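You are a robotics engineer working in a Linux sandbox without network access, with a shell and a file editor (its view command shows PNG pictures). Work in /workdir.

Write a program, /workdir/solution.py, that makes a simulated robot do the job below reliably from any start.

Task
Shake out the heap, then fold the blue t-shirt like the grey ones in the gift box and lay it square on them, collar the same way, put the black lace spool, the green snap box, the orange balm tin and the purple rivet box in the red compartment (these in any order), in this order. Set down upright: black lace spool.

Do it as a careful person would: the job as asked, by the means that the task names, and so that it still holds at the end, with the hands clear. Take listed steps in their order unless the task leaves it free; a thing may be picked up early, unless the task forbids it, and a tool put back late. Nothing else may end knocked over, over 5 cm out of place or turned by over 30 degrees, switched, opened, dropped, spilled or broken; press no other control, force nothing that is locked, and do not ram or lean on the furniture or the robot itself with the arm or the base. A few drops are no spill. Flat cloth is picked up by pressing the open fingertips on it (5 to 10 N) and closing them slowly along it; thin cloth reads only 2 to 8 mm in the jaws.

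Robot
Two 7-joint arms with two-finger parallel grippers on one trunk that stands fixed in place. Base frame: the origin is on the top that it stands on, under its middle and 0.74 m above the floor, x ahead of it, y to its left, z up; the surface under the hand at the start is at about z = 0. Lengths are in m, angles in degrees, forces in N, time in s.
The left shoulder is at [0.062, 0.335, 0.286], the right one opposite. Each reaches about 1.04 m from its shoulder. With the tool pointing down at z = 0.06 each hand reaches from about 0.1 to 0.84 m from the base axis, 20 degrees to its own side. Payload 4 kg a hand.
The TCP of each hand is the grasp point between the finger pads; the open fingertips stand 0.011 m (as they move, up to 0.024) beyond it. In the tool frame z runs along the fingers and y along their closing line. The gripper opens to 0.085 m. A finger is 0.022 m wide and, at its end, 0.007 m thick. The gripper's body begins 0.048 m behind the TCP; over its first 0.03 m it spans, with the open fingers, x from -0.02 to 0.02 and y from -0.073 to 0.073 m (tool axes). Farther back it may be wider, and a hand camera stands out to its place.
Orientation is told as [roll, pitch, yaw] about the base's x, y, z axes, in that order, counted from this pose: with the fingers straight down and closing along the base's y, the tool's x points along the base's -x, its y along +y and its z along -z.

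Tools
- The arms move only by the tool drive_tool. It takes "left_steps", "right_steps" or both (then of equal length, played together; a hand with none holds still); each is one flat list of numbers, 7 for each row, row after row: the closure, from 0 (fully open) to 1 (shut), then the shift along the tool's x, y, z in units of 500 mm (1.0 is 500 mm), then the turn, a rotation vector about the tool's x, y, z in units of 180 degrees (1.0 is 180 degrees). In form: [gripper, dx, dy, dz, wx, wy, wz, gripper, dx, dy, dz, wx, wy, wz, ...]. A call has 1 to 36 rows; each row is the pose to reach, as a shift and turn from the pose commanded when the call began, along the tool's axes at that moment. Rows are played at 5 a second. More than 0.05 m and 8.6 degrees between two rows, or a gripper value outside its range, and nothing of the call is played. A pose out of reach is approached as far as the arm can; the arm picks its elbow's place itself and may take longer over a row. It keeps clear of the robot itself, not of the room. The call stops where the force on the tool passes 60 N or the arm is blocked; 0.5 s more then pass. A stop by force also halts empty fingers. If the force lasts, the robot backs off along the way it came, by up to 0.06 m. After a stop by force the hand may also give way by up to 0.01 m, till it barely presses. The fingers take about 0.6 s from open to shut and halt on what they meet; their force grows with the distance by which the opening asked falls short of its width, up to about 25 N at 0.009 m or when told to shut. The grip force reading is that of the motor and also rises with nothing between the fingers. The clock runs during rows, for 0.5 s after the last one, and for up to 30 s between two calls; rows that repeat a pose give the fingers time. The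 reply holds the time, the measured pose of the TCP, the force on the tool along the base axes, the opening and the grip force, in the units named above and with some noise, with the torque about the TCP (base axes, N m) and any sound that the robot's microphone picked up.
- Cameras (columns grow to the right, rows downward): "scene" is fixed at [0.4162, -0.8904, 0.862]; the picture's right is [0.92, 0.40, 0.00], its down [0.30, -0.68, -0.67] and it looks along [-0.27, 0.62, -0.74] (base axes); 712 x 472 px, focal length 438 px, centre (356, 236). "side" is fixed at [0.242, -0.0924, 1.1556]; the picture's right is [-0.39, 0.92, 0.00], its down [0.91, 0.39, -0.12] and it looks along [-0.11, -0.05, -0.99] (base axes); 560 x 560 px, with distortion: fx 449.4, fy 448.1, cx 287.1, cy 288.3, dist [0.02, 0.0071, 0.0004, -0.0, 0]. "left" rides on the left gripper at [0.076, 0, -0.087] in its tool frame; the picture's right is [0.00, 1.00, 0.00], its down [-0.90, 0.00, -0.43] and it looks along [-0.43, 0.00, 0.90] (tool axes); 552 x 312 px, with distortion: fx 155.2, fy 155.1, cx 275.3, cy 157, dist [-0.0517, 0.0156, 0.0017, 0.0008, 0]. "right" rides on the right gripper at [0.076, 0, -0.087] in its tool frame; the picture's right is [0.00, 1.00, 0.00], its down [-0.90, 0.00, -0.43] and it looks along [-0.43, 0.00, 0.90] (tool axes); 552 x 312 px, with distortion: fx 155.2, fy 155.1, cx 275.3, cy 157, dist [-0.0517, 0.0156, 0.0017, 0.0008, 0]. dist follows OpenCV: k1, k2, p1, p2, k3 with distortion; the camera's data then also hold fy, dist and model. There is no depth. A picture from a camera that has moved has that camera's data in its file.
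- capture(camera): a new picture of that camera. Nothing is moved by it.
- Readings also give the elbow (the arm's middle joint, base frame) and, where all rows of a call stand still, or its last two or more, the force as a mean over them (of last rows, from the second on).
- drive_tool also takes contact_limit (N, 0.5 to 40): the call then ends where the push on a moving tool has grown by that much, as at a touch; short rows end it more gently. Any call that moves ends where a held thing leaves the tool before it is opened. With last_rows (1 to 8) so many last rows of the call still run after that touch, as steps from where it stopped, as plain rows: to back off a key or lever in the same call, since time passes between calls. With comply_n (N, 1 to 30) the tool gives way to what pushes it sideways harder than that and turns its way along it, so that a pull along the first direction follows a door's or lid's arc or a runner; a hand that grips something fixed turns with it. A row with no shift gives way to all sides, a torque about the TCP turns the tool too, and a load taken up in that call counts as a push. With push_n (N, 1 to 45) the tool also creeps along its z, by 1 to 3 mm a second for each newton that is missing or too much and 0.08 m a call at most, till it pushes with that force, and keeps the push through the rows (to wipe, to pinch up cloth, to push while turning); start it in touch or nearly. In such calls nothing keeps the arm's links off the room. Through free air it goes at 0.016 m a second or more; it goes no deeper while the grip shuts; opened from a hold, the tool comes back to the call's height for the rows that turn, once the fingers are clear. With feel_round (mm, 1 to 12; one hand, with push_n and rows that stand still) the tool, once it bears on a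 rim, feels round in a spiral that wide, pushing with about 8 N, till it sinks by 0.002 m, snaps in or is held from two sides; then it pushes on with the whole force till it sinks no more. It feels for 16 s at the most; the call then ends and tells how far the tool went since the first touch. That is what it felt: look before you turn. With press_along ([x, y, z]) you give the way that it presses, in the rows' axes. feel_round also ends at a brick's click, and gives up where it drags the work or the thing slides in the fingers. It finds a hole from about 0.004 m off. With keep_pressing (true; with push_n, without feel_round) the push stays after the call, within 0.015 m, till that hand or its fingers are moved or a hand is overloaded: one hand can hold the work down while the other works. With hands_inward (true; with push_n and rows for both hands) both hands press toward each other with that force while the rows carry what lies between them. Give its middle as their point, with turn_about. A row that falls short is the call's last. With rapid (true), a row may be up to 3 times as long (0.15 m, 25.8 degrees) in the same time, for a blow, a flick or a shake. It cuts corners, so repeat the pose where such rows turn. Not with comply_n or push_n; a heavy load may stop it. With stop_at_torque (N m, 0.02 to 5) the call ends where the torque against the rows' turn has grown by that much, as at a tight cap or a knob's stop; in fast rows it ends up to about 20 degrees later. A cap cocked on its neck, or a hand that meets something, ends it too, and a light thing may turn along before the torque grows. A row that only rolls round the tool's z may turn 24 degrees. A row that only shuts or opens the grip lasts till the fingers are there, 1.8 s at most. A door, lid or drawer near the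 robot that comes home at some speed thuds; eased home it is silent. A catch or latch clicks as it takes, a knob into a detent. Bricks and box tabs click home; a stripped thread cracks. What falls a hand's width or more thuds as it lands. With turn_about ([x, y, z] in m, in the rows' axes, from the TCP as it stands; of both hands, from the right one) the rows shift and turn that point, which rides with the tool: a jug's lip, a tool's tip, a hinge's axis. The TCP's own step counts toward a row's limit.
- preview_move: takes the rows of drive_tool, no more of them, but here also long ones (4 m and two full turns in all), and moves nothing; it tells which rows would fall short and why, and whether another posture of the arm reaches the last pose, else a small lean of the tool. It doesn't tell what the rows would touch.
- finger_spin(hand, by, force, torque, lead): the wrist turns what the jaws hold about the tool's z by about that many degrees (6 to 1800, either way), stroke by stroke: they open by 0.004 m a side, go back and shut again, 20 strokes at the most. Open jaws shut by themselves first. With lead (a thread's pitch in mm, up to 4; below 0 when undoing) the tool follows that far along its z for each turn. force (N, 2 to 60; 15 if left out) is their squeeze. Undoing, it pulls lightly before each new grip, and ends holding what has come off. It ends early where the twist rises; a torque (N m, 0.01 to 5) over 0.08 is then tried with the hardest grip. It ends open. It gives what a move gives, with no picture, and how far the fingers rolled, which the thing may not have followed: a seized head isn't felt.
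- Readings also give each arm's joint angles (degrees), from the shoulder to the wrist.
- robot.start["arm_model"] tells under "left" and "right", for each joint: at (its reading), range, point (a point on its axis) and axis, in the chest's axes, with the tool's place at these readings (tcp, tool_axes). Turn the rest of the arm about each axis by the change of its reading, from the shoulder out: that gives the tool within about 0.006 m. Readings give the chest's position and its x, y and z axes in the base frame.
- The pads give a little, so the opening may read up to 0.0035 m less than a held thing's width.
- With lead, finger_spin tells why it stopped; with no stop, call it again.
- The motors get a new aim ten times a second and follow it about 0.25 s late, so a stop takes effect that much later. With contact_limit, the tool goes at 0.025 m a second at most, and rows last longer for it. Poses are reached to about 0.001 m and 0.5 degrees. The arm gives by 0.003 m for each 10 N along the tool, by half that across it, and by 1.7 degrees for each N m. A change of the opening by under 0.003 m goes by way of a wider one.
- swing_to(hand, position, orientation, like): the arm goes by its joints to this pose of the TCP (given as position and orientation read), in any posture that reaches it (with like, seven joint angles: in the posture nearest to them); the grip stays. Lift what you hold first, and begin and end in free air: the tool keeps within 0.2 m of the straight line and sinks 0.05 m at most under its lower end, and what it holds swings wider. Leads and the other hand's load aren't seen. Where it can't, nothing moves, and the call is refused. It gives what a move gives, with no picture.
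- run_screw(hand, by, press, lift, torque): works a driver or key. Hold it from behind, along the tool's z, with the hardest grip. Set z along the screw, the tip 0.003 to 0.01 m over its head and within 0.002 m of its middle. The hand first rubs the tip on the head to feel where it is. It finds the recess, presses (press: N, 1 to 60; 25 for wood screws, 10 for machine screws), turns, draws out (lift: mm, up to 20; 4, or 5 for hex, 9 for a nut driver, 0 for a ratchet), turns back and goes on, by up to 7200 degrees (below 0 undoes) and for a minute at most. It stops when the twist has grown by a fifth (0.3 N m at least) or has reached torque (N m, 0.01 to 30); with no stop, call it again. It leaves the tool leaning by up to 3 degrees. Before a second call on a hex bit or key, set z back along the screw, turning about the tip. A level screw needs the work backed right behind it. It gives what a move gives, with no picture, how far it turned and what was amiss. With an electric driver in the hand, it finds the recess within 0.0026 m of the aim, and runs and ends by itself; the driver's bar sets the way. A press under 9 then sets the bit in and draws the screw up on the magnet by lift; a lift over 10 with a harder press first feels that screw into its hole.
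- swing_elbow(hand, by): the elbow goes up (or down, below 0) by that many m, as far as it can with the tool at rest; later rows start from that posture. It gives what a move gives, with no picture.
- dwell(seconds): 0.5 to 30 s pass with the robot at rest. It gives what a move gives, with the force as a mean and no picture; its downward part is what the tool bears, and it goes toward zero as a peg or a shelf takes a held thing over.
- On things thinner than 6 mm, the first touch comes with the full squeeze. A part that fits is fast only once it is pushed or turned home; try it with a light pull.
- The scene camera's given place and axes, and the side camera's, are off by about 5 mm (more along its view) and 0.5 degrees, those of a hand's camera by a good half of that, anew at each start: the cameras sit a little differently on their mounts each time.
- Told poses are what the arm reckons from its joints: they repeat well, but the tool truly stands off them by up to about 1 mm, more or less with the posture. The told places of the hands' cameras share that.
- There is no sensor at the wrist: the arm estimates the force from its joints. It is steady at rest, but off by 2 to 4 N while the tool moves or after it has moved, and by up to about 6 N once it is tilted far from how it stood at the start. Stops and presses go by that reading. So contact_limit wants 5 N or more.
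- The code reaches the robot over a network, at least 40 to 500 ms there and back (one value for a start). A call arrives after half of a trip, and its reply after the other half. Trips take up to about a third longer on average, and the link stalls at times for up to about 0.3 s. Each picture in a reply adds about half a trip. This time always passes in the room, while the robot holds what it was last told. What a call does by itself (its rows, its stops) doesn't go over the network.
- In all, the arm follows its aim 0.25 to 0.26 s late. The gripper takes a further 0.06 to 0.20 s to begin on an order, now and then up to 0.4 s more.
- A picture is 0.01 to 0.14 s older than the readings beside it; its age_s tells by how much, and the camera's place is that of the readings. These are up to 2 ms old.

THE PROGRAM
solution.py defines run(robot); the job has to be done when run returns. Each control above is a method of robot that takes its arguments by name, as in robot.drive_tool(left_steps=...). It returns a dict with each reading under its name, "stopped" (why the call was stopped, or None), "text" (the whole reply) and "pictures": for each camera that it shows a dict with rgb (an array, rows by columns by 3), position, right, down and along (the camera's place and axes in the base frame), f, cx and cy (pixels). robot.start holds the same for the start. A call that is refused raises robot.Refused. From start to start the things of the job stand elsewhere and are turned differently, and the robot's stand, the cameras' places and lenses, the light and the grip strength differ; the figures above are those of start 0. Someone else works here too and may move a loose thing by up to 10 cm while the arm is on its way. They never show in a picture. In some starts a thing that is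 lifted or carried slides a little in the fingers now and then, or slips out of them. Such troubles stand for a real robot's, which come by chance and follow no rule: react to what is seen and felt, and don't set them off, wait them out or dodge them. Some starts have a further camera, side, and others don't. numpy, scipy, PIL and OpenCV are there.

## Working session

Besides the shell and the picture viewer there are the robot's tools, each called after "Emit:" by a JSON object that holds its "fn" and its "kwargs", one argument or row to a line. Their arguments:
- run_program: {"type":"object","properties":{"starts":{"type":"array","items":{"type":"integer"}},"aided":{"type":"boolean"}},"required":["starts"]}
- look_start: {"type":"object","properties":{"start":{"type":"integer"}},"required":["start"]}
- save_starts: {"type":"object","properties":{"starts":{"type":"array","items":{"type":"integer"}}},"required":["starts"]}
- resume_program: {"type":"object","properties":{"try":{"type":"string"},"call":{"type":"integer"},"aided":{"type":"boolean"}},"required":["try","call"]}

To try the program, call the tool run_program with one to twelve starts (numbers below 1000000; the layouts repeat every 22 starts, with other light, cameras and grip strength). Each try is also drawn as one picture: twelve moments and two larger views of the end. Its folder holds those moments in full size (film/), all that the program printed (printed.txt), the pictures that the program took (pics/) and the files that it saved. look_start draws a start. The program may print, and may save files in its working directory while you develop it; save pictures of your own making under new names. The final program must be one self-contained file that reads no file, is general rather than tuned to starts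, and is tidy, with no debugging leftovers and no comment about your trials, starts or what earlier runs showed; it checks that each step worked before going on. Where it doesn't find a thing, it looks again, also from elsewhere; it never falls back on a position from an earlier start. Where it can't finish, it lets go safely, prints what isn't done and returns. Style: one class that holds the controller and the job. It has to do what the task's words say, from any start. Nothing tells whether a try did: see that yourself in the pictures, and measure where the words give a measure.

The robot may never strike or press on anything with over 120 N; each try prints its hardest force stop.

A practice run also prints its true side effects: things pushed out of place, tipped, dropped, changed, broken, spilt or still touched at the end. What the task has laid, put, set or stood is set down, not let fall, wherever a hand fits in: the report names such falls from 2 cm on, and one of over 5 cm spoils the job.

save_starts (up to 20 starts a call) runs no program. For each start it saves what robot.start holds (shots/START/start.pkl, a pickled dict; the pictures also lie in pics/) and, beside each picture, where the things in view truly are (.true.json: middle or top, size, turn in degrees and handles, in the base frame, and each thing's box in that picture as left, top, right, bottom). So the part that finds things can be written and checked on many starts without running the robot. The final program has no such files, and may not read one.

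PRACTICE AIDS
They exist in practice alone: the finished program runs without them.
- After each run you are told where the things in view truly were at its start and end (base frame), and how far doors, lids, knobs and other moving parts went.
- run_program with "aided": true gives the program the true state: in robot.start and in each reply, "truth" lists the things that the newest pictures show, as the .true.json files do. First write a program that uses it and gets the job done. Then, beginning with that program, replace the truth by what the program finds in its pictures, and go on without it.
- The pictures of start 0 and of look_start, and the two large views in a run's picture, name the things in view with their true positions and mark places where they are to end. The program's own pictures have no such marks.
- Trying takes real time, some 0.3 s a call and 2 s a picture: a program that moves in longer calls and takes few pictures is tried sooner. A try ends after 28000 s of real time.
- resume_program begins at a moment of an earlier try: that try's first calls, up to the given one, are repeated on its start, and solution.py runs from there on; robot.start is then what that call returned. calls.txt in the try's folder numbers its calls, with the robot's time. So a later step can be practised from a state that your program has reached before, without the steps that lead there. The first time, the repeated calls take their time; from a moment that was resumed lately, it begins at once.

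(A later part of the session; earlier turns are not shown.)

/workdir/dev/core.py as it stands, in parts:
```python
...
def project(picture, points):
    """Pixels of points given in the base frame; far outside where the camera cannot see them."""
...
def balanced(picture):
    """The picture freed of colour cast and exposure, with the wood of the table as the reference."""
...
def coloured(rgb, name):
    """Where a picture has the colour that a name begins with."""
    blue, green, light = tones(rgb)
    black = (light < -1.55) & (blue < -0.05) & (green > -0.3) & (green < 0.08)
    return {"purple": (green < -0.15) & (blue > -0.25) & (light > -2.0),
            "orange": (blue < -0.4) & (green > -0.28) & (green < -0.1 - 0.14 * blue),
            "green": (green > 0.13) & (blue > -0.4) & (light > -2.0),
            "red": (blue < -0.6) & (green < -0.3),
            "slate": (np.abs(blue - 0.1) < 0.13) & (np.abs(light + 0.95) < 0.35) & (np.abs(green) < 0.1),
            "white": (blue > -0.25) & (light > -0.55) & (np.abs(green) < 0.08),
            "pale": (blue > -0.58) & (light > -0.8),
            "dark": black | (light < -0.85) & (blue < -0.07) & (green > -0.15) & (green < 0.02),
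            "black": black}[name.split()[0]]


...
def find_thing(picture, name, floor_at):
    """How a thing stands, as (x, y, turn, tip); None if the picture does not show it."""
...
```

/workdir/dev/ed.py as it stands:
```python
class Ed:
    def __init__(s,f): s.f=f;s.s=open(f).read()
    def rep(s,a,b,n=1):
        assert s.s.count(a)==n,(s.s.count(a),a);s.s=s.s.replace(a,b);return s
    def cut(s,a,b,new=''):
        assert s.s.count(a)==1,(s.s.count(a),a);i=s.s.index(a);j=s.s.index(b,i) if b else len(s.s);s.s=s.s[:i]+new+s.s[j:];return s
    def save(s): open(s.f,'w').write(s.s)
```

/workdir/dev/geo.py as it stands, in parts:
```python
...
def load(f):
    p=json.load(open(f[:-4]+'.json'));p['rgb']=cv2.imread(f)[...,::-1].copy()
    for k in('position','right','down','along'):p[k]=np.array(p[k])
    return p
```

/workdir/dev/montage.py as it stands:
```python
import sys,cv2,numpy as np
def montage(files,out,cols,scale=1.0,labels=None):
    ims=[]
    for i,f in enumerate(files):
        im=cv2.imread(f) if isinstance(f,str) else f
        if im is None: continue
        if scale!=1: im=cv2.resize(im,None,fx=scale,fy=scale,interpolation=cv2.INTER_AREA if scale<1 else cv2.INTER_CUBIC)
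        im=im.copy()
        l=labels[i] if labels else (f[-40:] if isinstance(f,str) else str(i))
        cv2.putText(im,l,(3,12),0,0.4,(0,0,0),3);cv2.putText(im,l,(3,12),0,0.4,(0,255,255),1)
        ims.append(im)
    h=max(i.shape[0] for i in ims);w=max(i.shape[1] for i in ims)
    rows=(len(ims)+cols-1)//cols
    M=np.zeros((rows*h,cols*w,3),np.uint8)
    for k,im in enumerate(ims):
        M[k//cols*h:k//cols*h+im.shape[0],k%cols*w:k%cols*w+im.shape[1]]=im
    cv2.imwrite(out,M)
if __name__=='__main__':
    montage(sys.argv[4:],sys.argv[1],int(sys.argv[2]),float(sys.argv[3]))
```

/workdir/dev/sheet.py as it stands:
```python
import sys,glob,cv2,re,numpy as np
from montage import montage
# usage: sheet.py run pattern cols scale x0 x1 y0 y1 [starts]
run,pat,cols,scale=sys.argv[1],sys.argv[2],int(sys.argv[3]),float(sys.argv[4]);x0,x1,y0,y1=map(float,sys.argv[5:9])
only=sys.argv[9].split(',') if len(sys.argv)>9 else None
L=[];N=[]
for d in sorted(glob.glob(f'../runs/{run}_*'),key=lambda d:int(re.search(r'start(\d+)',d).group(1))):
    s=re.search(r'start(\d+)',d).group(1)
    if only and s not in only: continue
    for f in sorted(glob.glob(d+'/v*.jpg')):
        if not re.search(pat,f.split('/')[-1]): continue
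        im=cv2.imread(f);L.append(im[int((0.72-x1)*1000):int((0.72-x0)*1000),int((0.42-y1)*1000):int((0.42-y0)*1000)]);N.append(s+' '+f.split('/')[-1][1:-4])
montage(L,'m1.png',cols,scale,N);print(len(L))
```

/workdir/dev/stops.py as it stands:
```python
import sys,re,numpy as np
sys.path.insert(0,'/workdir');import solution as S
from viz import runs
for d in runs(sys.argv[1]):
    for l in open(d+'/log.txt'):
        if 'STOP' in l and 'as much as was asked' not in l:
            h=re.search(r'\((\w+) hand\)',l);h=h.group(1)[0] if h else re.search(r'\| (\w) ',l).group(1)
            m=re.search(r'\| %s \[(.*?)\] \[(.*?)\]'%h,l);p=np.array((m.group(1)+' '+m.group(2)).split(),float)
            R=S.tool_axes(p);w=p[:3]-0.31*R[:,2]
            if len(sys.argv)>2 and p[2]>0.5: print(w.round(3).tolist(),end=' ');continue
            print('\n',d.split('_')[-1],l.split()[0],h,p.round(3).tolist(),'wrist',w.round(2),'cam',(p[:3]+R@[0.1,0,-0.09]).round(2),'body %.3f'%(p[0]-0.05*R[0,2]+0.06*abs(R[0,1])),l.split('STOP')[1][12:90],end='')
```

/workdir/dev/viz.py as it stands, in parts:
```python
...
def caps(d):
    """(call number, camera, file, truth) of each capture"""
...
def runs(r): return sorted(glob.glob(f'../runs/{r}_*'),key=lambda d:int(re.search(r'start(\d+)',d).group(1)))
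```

View /workdir/dev/m1.png

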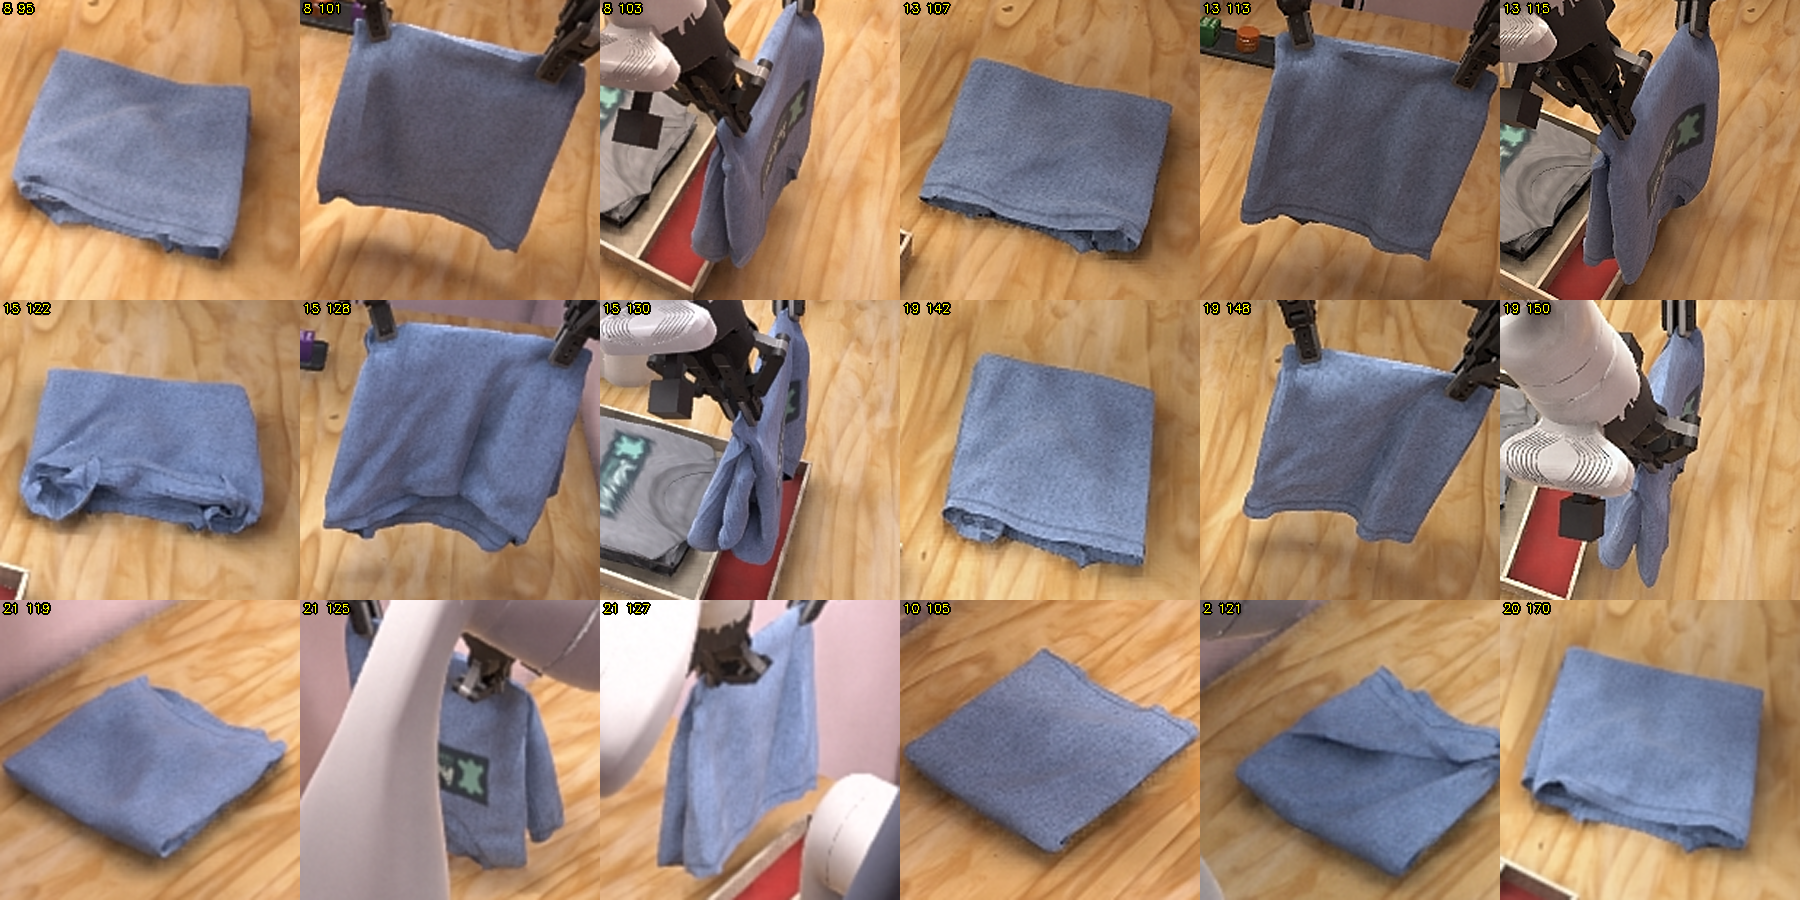

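```bash
cd /workdir/dev; for s in 1 8 9 10 13 15 19 21; do for k in "SIDE 1" "SIDE -1"; do echo $s $(grep "^$k" ../runs/008_start$s/log.txt | tail -1 | tr -d ','); done; done | sort -k3,3; python3 sheet.py 008 'state|trail|flat' 8 0.3 0.05 0.72 -0.5 0.25 11,20,19; cp m1.png m2.png; for s in 10 15 21 11; do echo == $s; grep -B1 -E "^(LOCATE|CLOSE) (black|orange.*None)" ../runs/008_start$s/log.txt | grep -v '^--' | cut -c1-70 | sed -E 's/ cap.*//' | paste - - | head -7; done
```

```text
1 SIDE -1 [8 11 11 14 12 12 13 11 10 8 7 3 2 0 0 0 -4 -7] bump 0.002
10 SIDE -1 [12 12 13 11 12 10 9 7 4 2 2 0 -2 -3 -3 -4 -6 -8] bump 0.001
13 SIDE -1 [3 3 4 7 10 10 9 10 8 9 5 4 1 1 0 0 -2 -3] bump 0.003
15 SIDE -1 [0 13 12 10 9 9 10 8 8 7 5 4 2 1 0 -2 -3 -5] bump 0.005
19 SIDE -1 [-9 -7 -3 -1 0 0 0 0 -1 -1 -1 -3 -3 -3 -5 -5 -6 -6] bump 0.002
21 SIDE -1 [9 8 7 7 7 7 5 5 6 6 6 4 4 4 5 4 3 3] bump 0.002
8 SIDE -1 [6 10 10 10 11 9 9 7 5 5 4 4 4 2 2 3 1 -4] bump 0.002
9 SIDE -1 [3 0 5 8 9 10 7 6 5 6 3 4 1 0 1 0 0 0] bump 0.004
1 SIDE 1 [2 8 11 13 15 14 12 9 11 10 8 5 3 0 0 -1 -4 -8] bump 0.003
10 SIDE 1 [4 6 5 5 7 6 6 5 7 6 6 3 1 0 -1 -5 -6 -6] bump 0.002
13 SIDE 1 [13 14 15 17 18 19 21 22 21 21 20 19 17 14 13 13 10 5] bump 0.002
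15 SIDE 1 [9 13 12 14 15 19 19 18 16 11 7 6 14 14 9 15 12 8] bump 0.008
19 SIDE 1 [6 6 8 8 8 8 8 6 6 6 6 6 4 4 4 4 2 2] bump 0.002
21 SIDE 1 [12 15 18 22 24 24 24 24 24 24 23 23 23 23 23 28 34 30] bump 0.011
8 SIDE 1 [9 7 10 12 14 14 16 15 17 17 17 17 16 16 16 16 12 9] bump 0.002
9 SIDE 1 [1 4 5 6 9 10 9 10 9 8 5 4 9 8 5 -3 -4 -7] bump 0.007
31
== 10
#159	LOCATE black lace spool [0.057, 0.184, 18.353, 0.0]
#161	CLOSE black lace spool [0.056, 0.185, 21.253, 0.0]
#171	LOCATE black lace spool None
#173	LOCATE black lace spool None
#175	LOCATE black lace spool None
#177	LOCATE black lace spool None
#179	LOCATE black lace spool None
== 15
#185	LOCATE black lace spool None
#187	LOCATE black lace spool None
#189	LOCATE black lace spool None
#191	LOCATE black lace spool None
#193	LOCATE black lace spool None
#195	LOCATE black lace spool None
#197	LOCATE black lace spool None
== 21
#224	LOCATE black lace spool None
#226	LOCATE black lace spool None
#228	LOCATE black lace spool None
#230	LOCATE black lace spool None
#232	LOCATE black lace spool None
#234	LOCATE black lace spool None
#236	LOCATE black lace spool None
== 11
#238	LOCATE orange balm tin None
#240	LOCATE orange balm tin None
#242	LOCATE orange balm tin None
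#244	LOCATE orange balm tin None
#246	LOCATE orange balm tin None
#248	LOCATE orange balm tin None
#250	LOCATE orange balm tin None
```

View /workdir/dev/m2.png

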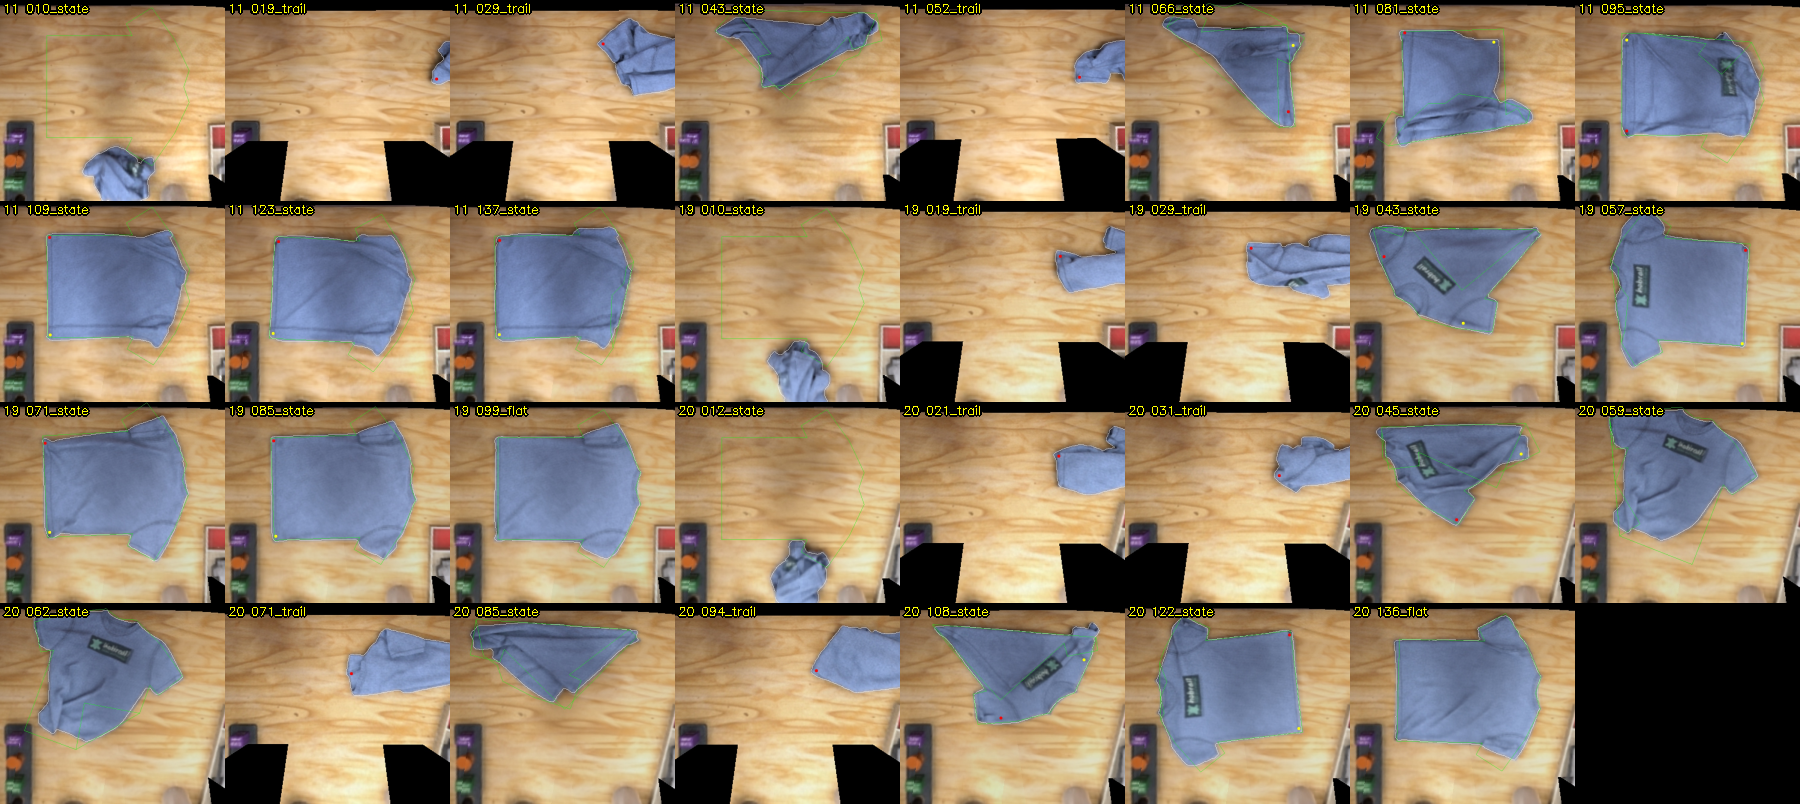

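```bash
cd /workdir/dev; cat > t23.py <<'E'
from viz import *
L=[];N=[]
for s,n,xy in ((10,171,(0.292,-0.466)),(10,181,(0.292,-0.466)),(15,185,(0.055,0.185)),(15,189,(0.055,0.185)),(21,224,(0.055,0.185)),(21,228,(0.055,0.185)),(11,238,(0.462,-0.437)),(11,246,(0.462,-0.437)),(11,248,(0.462,-0.437)),(8,184,(0.45,-0.2)),(10,159,(0.055,0.185)),(1,235,(0.344,-0.622))):
    c={c[0]:c for c in caps(f'../runs/008_start{s}')}[n];p=C.balanced({**load(c[2]),'opening':0.085})
    u,v=C.project(p,[*xy,0.02]).astype(int);r=35
    im=cv2.copyMakeBorder(np.clip(p['rgb'],0,255).astype(np.uint8),200,200,200,200,0)[v+200-r:v+200+r,u+200-r:u+200+r]
    im=cv2.resize(im,(280,280),interpolation=cv2.INTER_LINEAR);m=C.coloured(im.astype(np.float32),'orange' if s in(11,8) else 'green' if s==1 else 'black');im=im[...,::-1].copy()
    cv2.drawContours(im,cv2.findContours(m.astype(np.uint8),cv2.RETR_LIST,cv2.CHAIN_APPROX_NONE)[0],-1,(0,255,0),1)
    L.append(im);N.append(f'{s} {n} {p["position"].round(2)}')
montage(L,'m1.png',6,1.0,N)
E
python3 t23.py; grep -E "^(LOCATE|CLOSE|item)" ../runs/008_start1/log.txt | tail -12 | cut -c1-70;  grep -E "^(LOCATE|CLOSE|item)" ../runs/008_start11/log.txt | tail -14 | head -7| cut -c1-70; python3 stops.py 008 | cut -c1-250
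```

```text
CLOSE green snap box [0.452, -0.556, 180.778, 0.0]
item width 0.05
LOCATE green snap box [0.46, -0.2, 166.452, 0.0]
CLOSE green snap box [0.459, -0.197, 10.305, 0.0]
item width 0.05
LOCATE green snap box [0.341, -0.623, 78.868, 0.0]
CLOSE green snap box [0.34, -0.621, 79.661, 0.0]
LOCATE green snap box [0.342, -0.621, -9.963, 0.0]
CLOSE green snap box [0.341, -0.621, -7.645, 0.0]
LOCATE green snap box [0.341, -0.621, -7.876, 0.0]
CLOSE green snap box [0.342, -0.621, 172.29, 0.0]
LOCATE green snap box [0.342, -0.621, 171.374, 0.0]
CLOSE orange balm tin [0.451, -0.198, 19.171, 0.0]
CLOSE orange balm tin [0.45, -0.198, -0.694, 0.0]
item width 0.038
LOCATE orange balm tin [0.451, -0.197, 86.722, 90.0]
CLOSE orange balm tin [0.45, -0.197, 18.22, 0.0]
CLOSE orange balm tin [0.451, -0.198, 2.429, 0.0]
item width 0.038

 start1 #123 r [0.45, -0.674, 0.067, 0.0, 0.0, 0.0] wrist [ 0.45 -0.67  0.38] cam [ 0.55 -0.67  0.16] body 0.450 row 25 (right hand): the held thing left the tool; the commanded pose is now t
 start1 #146 r [0.436, -0.619, 0.082, 0.0, 0.0, 0.0] wrist [ 0.44 -0.62  0.39] cam [ 0.54 -0.62  0.17] body 0.436 row 27 (right hand): the held thing left the tool; the commanded pose is now t
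 start1 #169 r [0.454, -0.114, 0.062, 0.0, -10.0, 0.0] wrist [ 0.51 -0.11  0.37] cam [ 0.57 -0.11  0.13] body 0.463 row 15 (right hand): the held thing left the tool; the commanded pose is now t
 start1 #178 r [0.318, -0.557, 0.08, 0.0, 0.0, 0.0] wrist [ 0.32 -0.56  0.39] cam [ 0.42 -0.56  0.17] body 0.318 row 20 (right hand): the held thing left the tool; the commanded pose is now t
 start2 #153 r [0.451, -0.599, 0.062, -16.0, 0.0, 0.0] wrist [ 0.45 -0.6   0.37] cam [ 0.55 -0.63  0.15] body 0.467 row 25 (right hand): the held thing left the tool; the commanded pose is now t
 start8 #251 r [0.45, -0.199, 0.081, -6.0, 0.0, 0.0] wrist [ 0.45 -0.2   0.39] cam [ 0.55 -0.21  0.17] body 0.456 row 1 (right hand): the held thing left the tool; the commanded pose is now th
 start11 #232 r [0.449, -0.285, 0.088, 1.0, 0.0, 0.0] wrist [ 0.45 -0.29  0.4 ] cam [ 0.55 -0.28  0.18] body 0.450 row 12 (right hand): the held thing left the tool; the commanded pose is now t
 start20 #252 r [0.45, -0.312, 0.09, -14.0, 0.0, 0.0] wrist [ 0.45 -0.31  0.4 ] cam [ 0.55 -0.34  0.18] body 0.465 row 12 (right hand): the held thing left the tool; the commanded pose is now t
```

View /workdir/dev/m1.png

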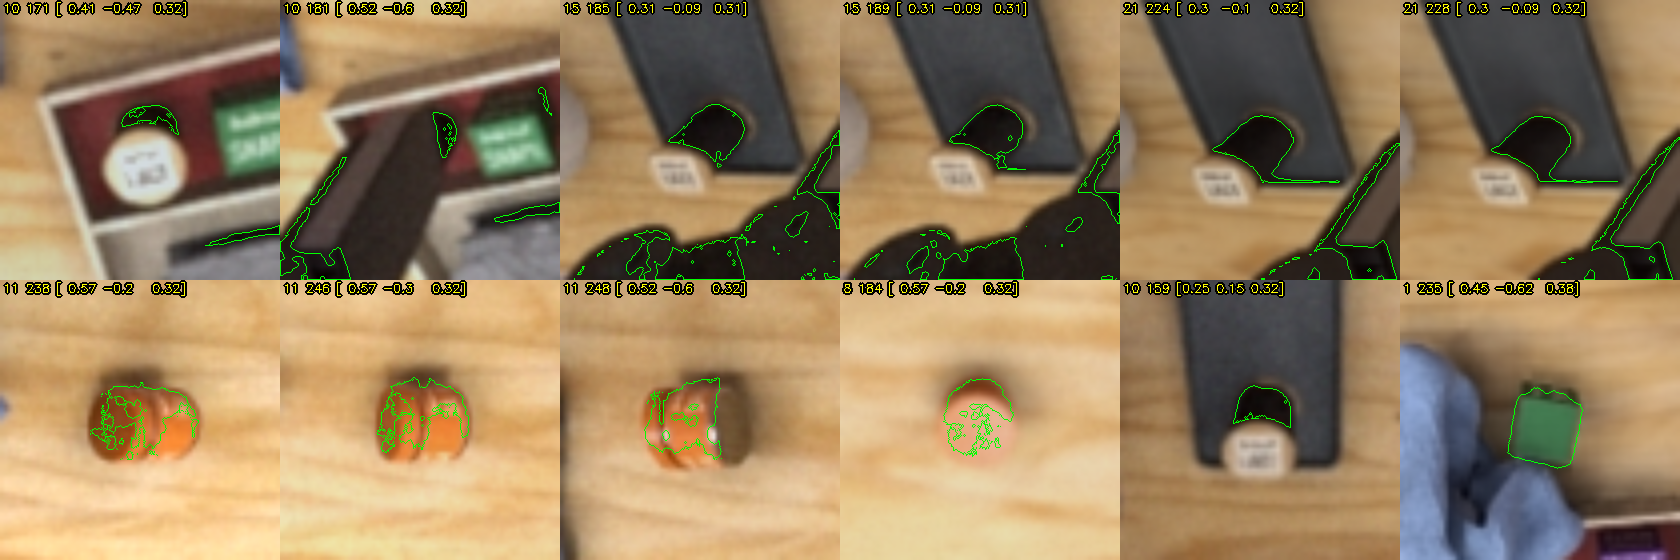

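```bash
cd /workdir/dev; ls ../runs/008_start10/pics | tail -3; cat > t24.py <<'E'
from viz import *
import importlib
L=[];N=[]
cases=((10,171,(0.292,-0.466)),(13,None,(0.311,-0.488)),(9,None,(0.294,-0.459)),(21,224,(0.055,0.185)),(11,238,(0.462,-0.437)),(11,248,(0.462,-0.437)),(8,184,(0.45,-0.2)),(8,202,(0.45,-0.2)))
for s,n,xy in cases:
    cs=caps(f'../runs/008_start{s}');c={c[0]:c for c in cs}[n] if n else cs[-1];p=C.balanced({**load(c[2]),'opening':0.085})
    u,v=C.project(p,[*xy,0.02]).astype(int);r=24
    im=cv2.copyMakeBorder(p['rgb'].astype(np.float32),200,200,200,200,0)[v+200-r:v+200+r,u+200-r:u+200+r]
    R,G,B=np.moveaxis(np.log(im+4),-1,0);l=(R+G+B)/3-np.log(150)
    sl=(slice(r-14,r+14,2),r) if s not in(11,) else (r,slice(r-16,r+16,2))
    print(s,c[0]);
    for nm,x in (('rg',R-G),('gb',G-B),('l ',l)): print('  ',nm,' '.join('%4d'%(100*v) for v in x[sl]))
E
python3 t24.py; cat t17.py | head -30
```

```text
232_right.png
234_right.json
234_right.png
10 171
   rg   31   68   33   29   28   27   13    5   -3   -2   -3    0    1   -3
   gb    8   10   20   74   23   46   24   14    1    2   -2    2    2    0
   l   -48 -106  -96 -228 -186 -105   10   27   37   34   39   11    5   38
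13 256
   rg   83   60   66   55   47   35   17    7    2    2    1    3    0    1
   gb   14   12   54   22   27   46   19    9    4    3    2    4    5    6
   l  -123 -106 -216 -267 -219  -95   24   47   43   33   49   19   27   52
9 265
   rg   80   61   94   36   43   31   17    9    3    2    4    6    3    7
   gb    7    9   43   16   17   36   23   11    5    4    4    6    6   11
   l  -128 -119 -301 -295 -229  -79   21   39   48   51   23    6   43   43
21 224
   rg    0   -1    6   12   44   29   21   24   17   17   15   24   42   19
   gb   -3   -2    2   16   47   14    6    6    4    4    8   16   62   31
   l   -79  -91 -104  -83 -225 -226 -213 -207 -176 -180 -170 -170 -175  -21
11 238
   rg   25   26   62   61   63   62   70   70   60   57   60   60   60   60   58   49
   gb   42   35  107   81   92   77   88   94   78   60   69   83   85   87   80   57
   l    -4   -6 -101  -81  -81  -69  -77  -69  -29  -25  -41  -26  -25  -26  -24  -30
11 248
   rg   28   55   59   80   58   61   61   59   58   40   28   29   27   27   27   22
   gb   41   82   66  132   65   79   80   81   66   27   34   43   42   41   44   39
   l     2  -36  -31 -103  -27  -30  -32  -31  -28  -35  -63  -57  -60  -67  -63  -39
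8 184
   rg   23   30   62   65   38   28   28   29   28   28   29   28   27   17
   gb   30   39   70   71   29   22   22   22   22   22   22   23   25   25
   l   -16  -42  -90  -78   -2   19   19   18   18   19   19   18   17   24
8 202
   rg   18   24   43   66   46   28   24   24   24   23   23   25   24   14
   gb   34   36   51   70   38   21   23   21   21   22   22   22   24   24
   l    -1  -21  -60  -86  -31   18   20   20   20   21   21   20   19   26
import sys,cv2,numpy as np,time,pickle
from viz import *
L=[];N=[]
for s,i in ((1,-4),(1,-3),(1,-1),(2,-4),(2,-3),(11,-2),(0,-2),(0,-1)):
    d=f'../runs/007_start{s}'
    n,c,f,t=[c for c in caps(d) if c[1]=='right'][i];p=C.balanced(load(f))
    r=C.find_thing(p,C.SPOOL,lambda g:0.0);print(s,n,r if r is None else r.round(3).tolist())
    if r is None: r=np.array([0.253,-0.452,0,0]) if s==0 else np.array([.38,-.2,0,0])
    u,v=C.project(p,[*r[:2],0.02]);z=5;U,V=np.meshgrid(np.arange(u-40,u+40,1/z,dtype=np.float32)[:400],np.arange(v-40,v+40,1/z,dtype=np.float32)[:400])
    rgb=cv2.remap(p['rgb'],U,V,1);im=(255*(np.clip(rgb,0,255)/255)**0.6).astype(np.uint8)[...,::-1].copy()
    for m,col in zip((C.coloured(rgb,'dark'),C.coloured(rgb,'white')),((0,0,255),(255,0,0))): cv2.drawContours(im,cv2.findContours(m.astype(np.uint8),1,1)[0],-1,col,1)
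    for pts,_ in C.solid(C.SPOOL,r,0): cv2.polylines(im,[cv2.convexHull(((C.project(p,pts)-[u-40,v-40])*z).astype(np.int32))],True,(0,255,0),1)
    L.append(im);N.append(f'{s} {n}')
montage(L,'m1.png',4,1,N)
```

```bash
cd /workdir/dev; python3 - <<'E'
from ed import Ed
e=Ed('core.py')
e.rep('''    black = (light < -1.55) & (blue < -0.05) & (green > -0.3) & (green < 0.08)
''','''    red = -blue / 2 - green
    black = (light < -1.55) & (blue < -0.05) & (green > -0.3) & (red > 0)
''')
e.rep('''(blue < -0.4) & (green > -0.28) & (green < -0.1 - 0.14 * blue),''','''(blue < -0.38) & (green > 0.18 * blue) & (light > -1.6) & ((red > 0.48) | (green < 0) & (light > -0.5)),''')
e.save()
E
cat > t25.py <<'E'
import sys
from viz import *
from multiprocessing import Pool
def job(a):
    s,n,f,kind,name,old=a;p=C.balanced({**load(f),'opening':0.085});sc=[];o=C.fit_thing
    def ft(*k):
        r=o(*k);sc.append(round(r[0],2));return r
    C.fit_thing=ft;r=C.find_thing(p,name,lambda g:0.004 if g[0]<0.34 else 0.0);C.fit_thing=o
    return f"{s}:{n}{kind[0]}{sorted(sc)[::-1]}"+(' NONE' if r is None else '' if old and np.abs(r[:2]-old[:2]).max()<0.004 and r[3]==old[3] else ' '+str(r.round(3).tolist()))
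J=[]
for d in runs(sys.argv[1]):
    s=d.split('start')[-1];cs={c[0]:c for c in caps(d)};k=0
    for m in re.finditer(r'#(\d+) cap.*\n(LOCATE|CLOSE) (\w+ \w+ \w+) (.*)',open(d+'/log.txt').read()):
        if m.group(3).startswith(sys.argv[2]): J.append((s,int(m.group(1)),cs[int(m.group(1))][2],m.group(2),m.group(3),eval(m.group(4))))
with Pool(2) as P: print('; '.join(P.map(job,J)).replace(', ',' ').replace('np.float64',''))
E
python3 t25.py 008 orange; echo; python3 t25.py 008 black
```

```text
1:140L[(0.86)]; 1:142C[(0.9)]; 1:149L[(0.83)]; 1:151C[(0.87)]; 1:161L[(0.88)]; 2:147L[(0.88)]; 2:149C[(0.92)]; 2:156L[(0.89) (0.17)]; 2:158C[(0.88) (0.19)]; 2:164L[(0.89) (0.16)]; 2:166C[(0.88) (0.19) (0.15)]; 2:172L[(0.88)]; 2:174C[(0.91)]; 2:180L[(0.86)]; 2:182C[(0.89) (0.16)]; 2:188L[(0.87)]; 2:190C[(0.89) (0.15) (0.15)]; 2:196L[(0.88)]; 2:198C[(0.88)]; 2:204L[(0.81)]; 8:168L[(0.88)]; 8:170C[(0.89)]; 8:184L[(0.78)]; 8:186C[(0.91)]; 8:188C[(0.88)]; 8:202L[(0.73)] [0.45 -0.197 88.688 90.0]; 8:204L[(0.79)] [0.446 -0.198 10.001 0.0]; 8:206C[(0.89)]; 8:208C[(0.9)]; 8:222L[(0.78)] [0.451 -0.197 87.828 90.0]; 8:224L[(0.77)] [0.451 -0.198 88.932 90.0]; 8:226L[] NONE; 8:228C[] NONE; 8:230L[] NONE; 8:232L[] NONE; 8:234L[] NONE; 8:236L[(0.81)] [0.452 -0.194 152.627 90.0]; 8:238L[(0.53)] NONE; 8:240C[(0.84)]; 8:242C[(0.86)]; 8:256L[(0.87)]; 8:258C[(0.93)]; 8:272L[(0.81)] [0.447 -0.198 11.927 0.0]; 8:274C[(0.89)]; 8:276C[(0.91)]; 8:290L[(0.76)] [0.449 -0.198 95.912 90.0]; 8:292L[(0.82)] [0.446 -0.197 -4.852 0.0]; 9:217L[(0.84)]; 9:219C[(0.85)]; 9:229L[(0.93)]; 9:261L[(0.94)]; 10:131L[(0.86)]; 10:133C[(0.88)]; 10:143L[(0.93)]; 11:168L[(0.85)]; 11:170C[(0.88)]; 11:184L[(0.63)] [0.441 -0.197 88.13 90.0]; 11:186C[(0.7)] [0.442 -0.199 106.197 90.0]; 11:188C[(0.72)] [0.441 -0.199 102.105 90.0];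 11:202L[(0.65)]; 11:204C[(0.75)] [0.446 -0.199 101.885 90.0]; 11:206C[(0.72)] [0.445 -0.199 103.425 90.0]; 11:220L[(0.69)]; 11:222C[(0.74)] [0.446 -0.197 87.793 90.0]; 11:224C[(0.72)] [0.447 -0.199 103.002 90.0]; 11:238L[(0.75)] [0.46 -0.435 10.298 0.0]; 11:240L[(0.75)] [0.46 -0.435 11.566 0.0]; 11:242L[] NONE; 11:244L[(0.79)] [0.459 -0.441 76.201 0.0]; 11:246L[(0.75)] [0.463 -0.433 110.487 90.0]; 11:248L[(0.63)] [0.463 -0.429 14.525 90.0]; 11:250L[] NONE; 13:172L[(0.87)]; 13:174C[(0.9)]; 13:184L[(0.91)] [0.3 -0.6 12.87 0.0]; 13:186L[(0.89)] [0.3 -0.6 15.54 0.0]; 13:188L[] NONE; 13:190L[] NONE; 13:192L[(0.29)] NONE; 13:194L[(0.91)]; 13:242L[(0.89)] [0.301 -0.605 14.292 0.0]; 13:244L[(0.88)] [0.301 -0.605 12.541 0.0]; 13:246L[] NONE; 13:248L[] NONE; 13:250L[(0.26)] NONE; 13:252L[(0.9)] [0.299 -0.604 2.135 0.0]; 15:157L[(0.82)]; 15:159C[(0.83)]; 15:169L[(0.92)]; 20:196L[(0.9)]; 20:198C[(0.91)]; 20:208L[(0.93)]; 21:194L[(0.88)]; 21:196C[(0.91)]; 21:198C[(0.94)]; 21:208L[(0.89)]

9:245L[(0.92)]; 9:247C[(0.93)]; 9:257L[(0.92)]; 9:265L[(0.92) (0.58)]; 10:159L[(0.85)]; 10:161C[(0.93)]; 10:171L[(0.85)] [0.296 -0.467 26.883 0.0]; 10:173L[(0.86)] [0.295 -0.468 30.179 0.0]; 10:175L[(0.56)] NONE; 10:177L[] NONE; 10:179L[] NONE; 10:181L[(0.4)] NONE; 10:183L[(0.63)]; 10:185C[] NONE; 10:187L[] NONE; 10:189L[(0.85)] [0.295 -0.465 36.625 0.0]; 10:191L[] NONE; 10:193L[] NONE; 10:195L[] NONE; 10:197L[(0.42) (0.39)] NONE; 10:199L[(0.57)] NONE; 13:226L[(0.9)]; 13:228C[(0.97)]; 13:238L[(0.92)]; 13:256L[(0.91)]; 15:185L[] NONE; 15:187L[] NONE; 15:189L[] NONE; 15:191L[(0.38)] NONE; 15:193L[] NONE; 15:195L[] NONE; 15:197L[] NONE; 21:224L[(0.39)] NONE; 21:226L[(0.39)] NONE; 21:228L[(0.39)] NONE; 21:230L[] NONE; 21:232L[] NONE; 21:234L[] NONE; 21:236L[(0.43)] NONE
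```

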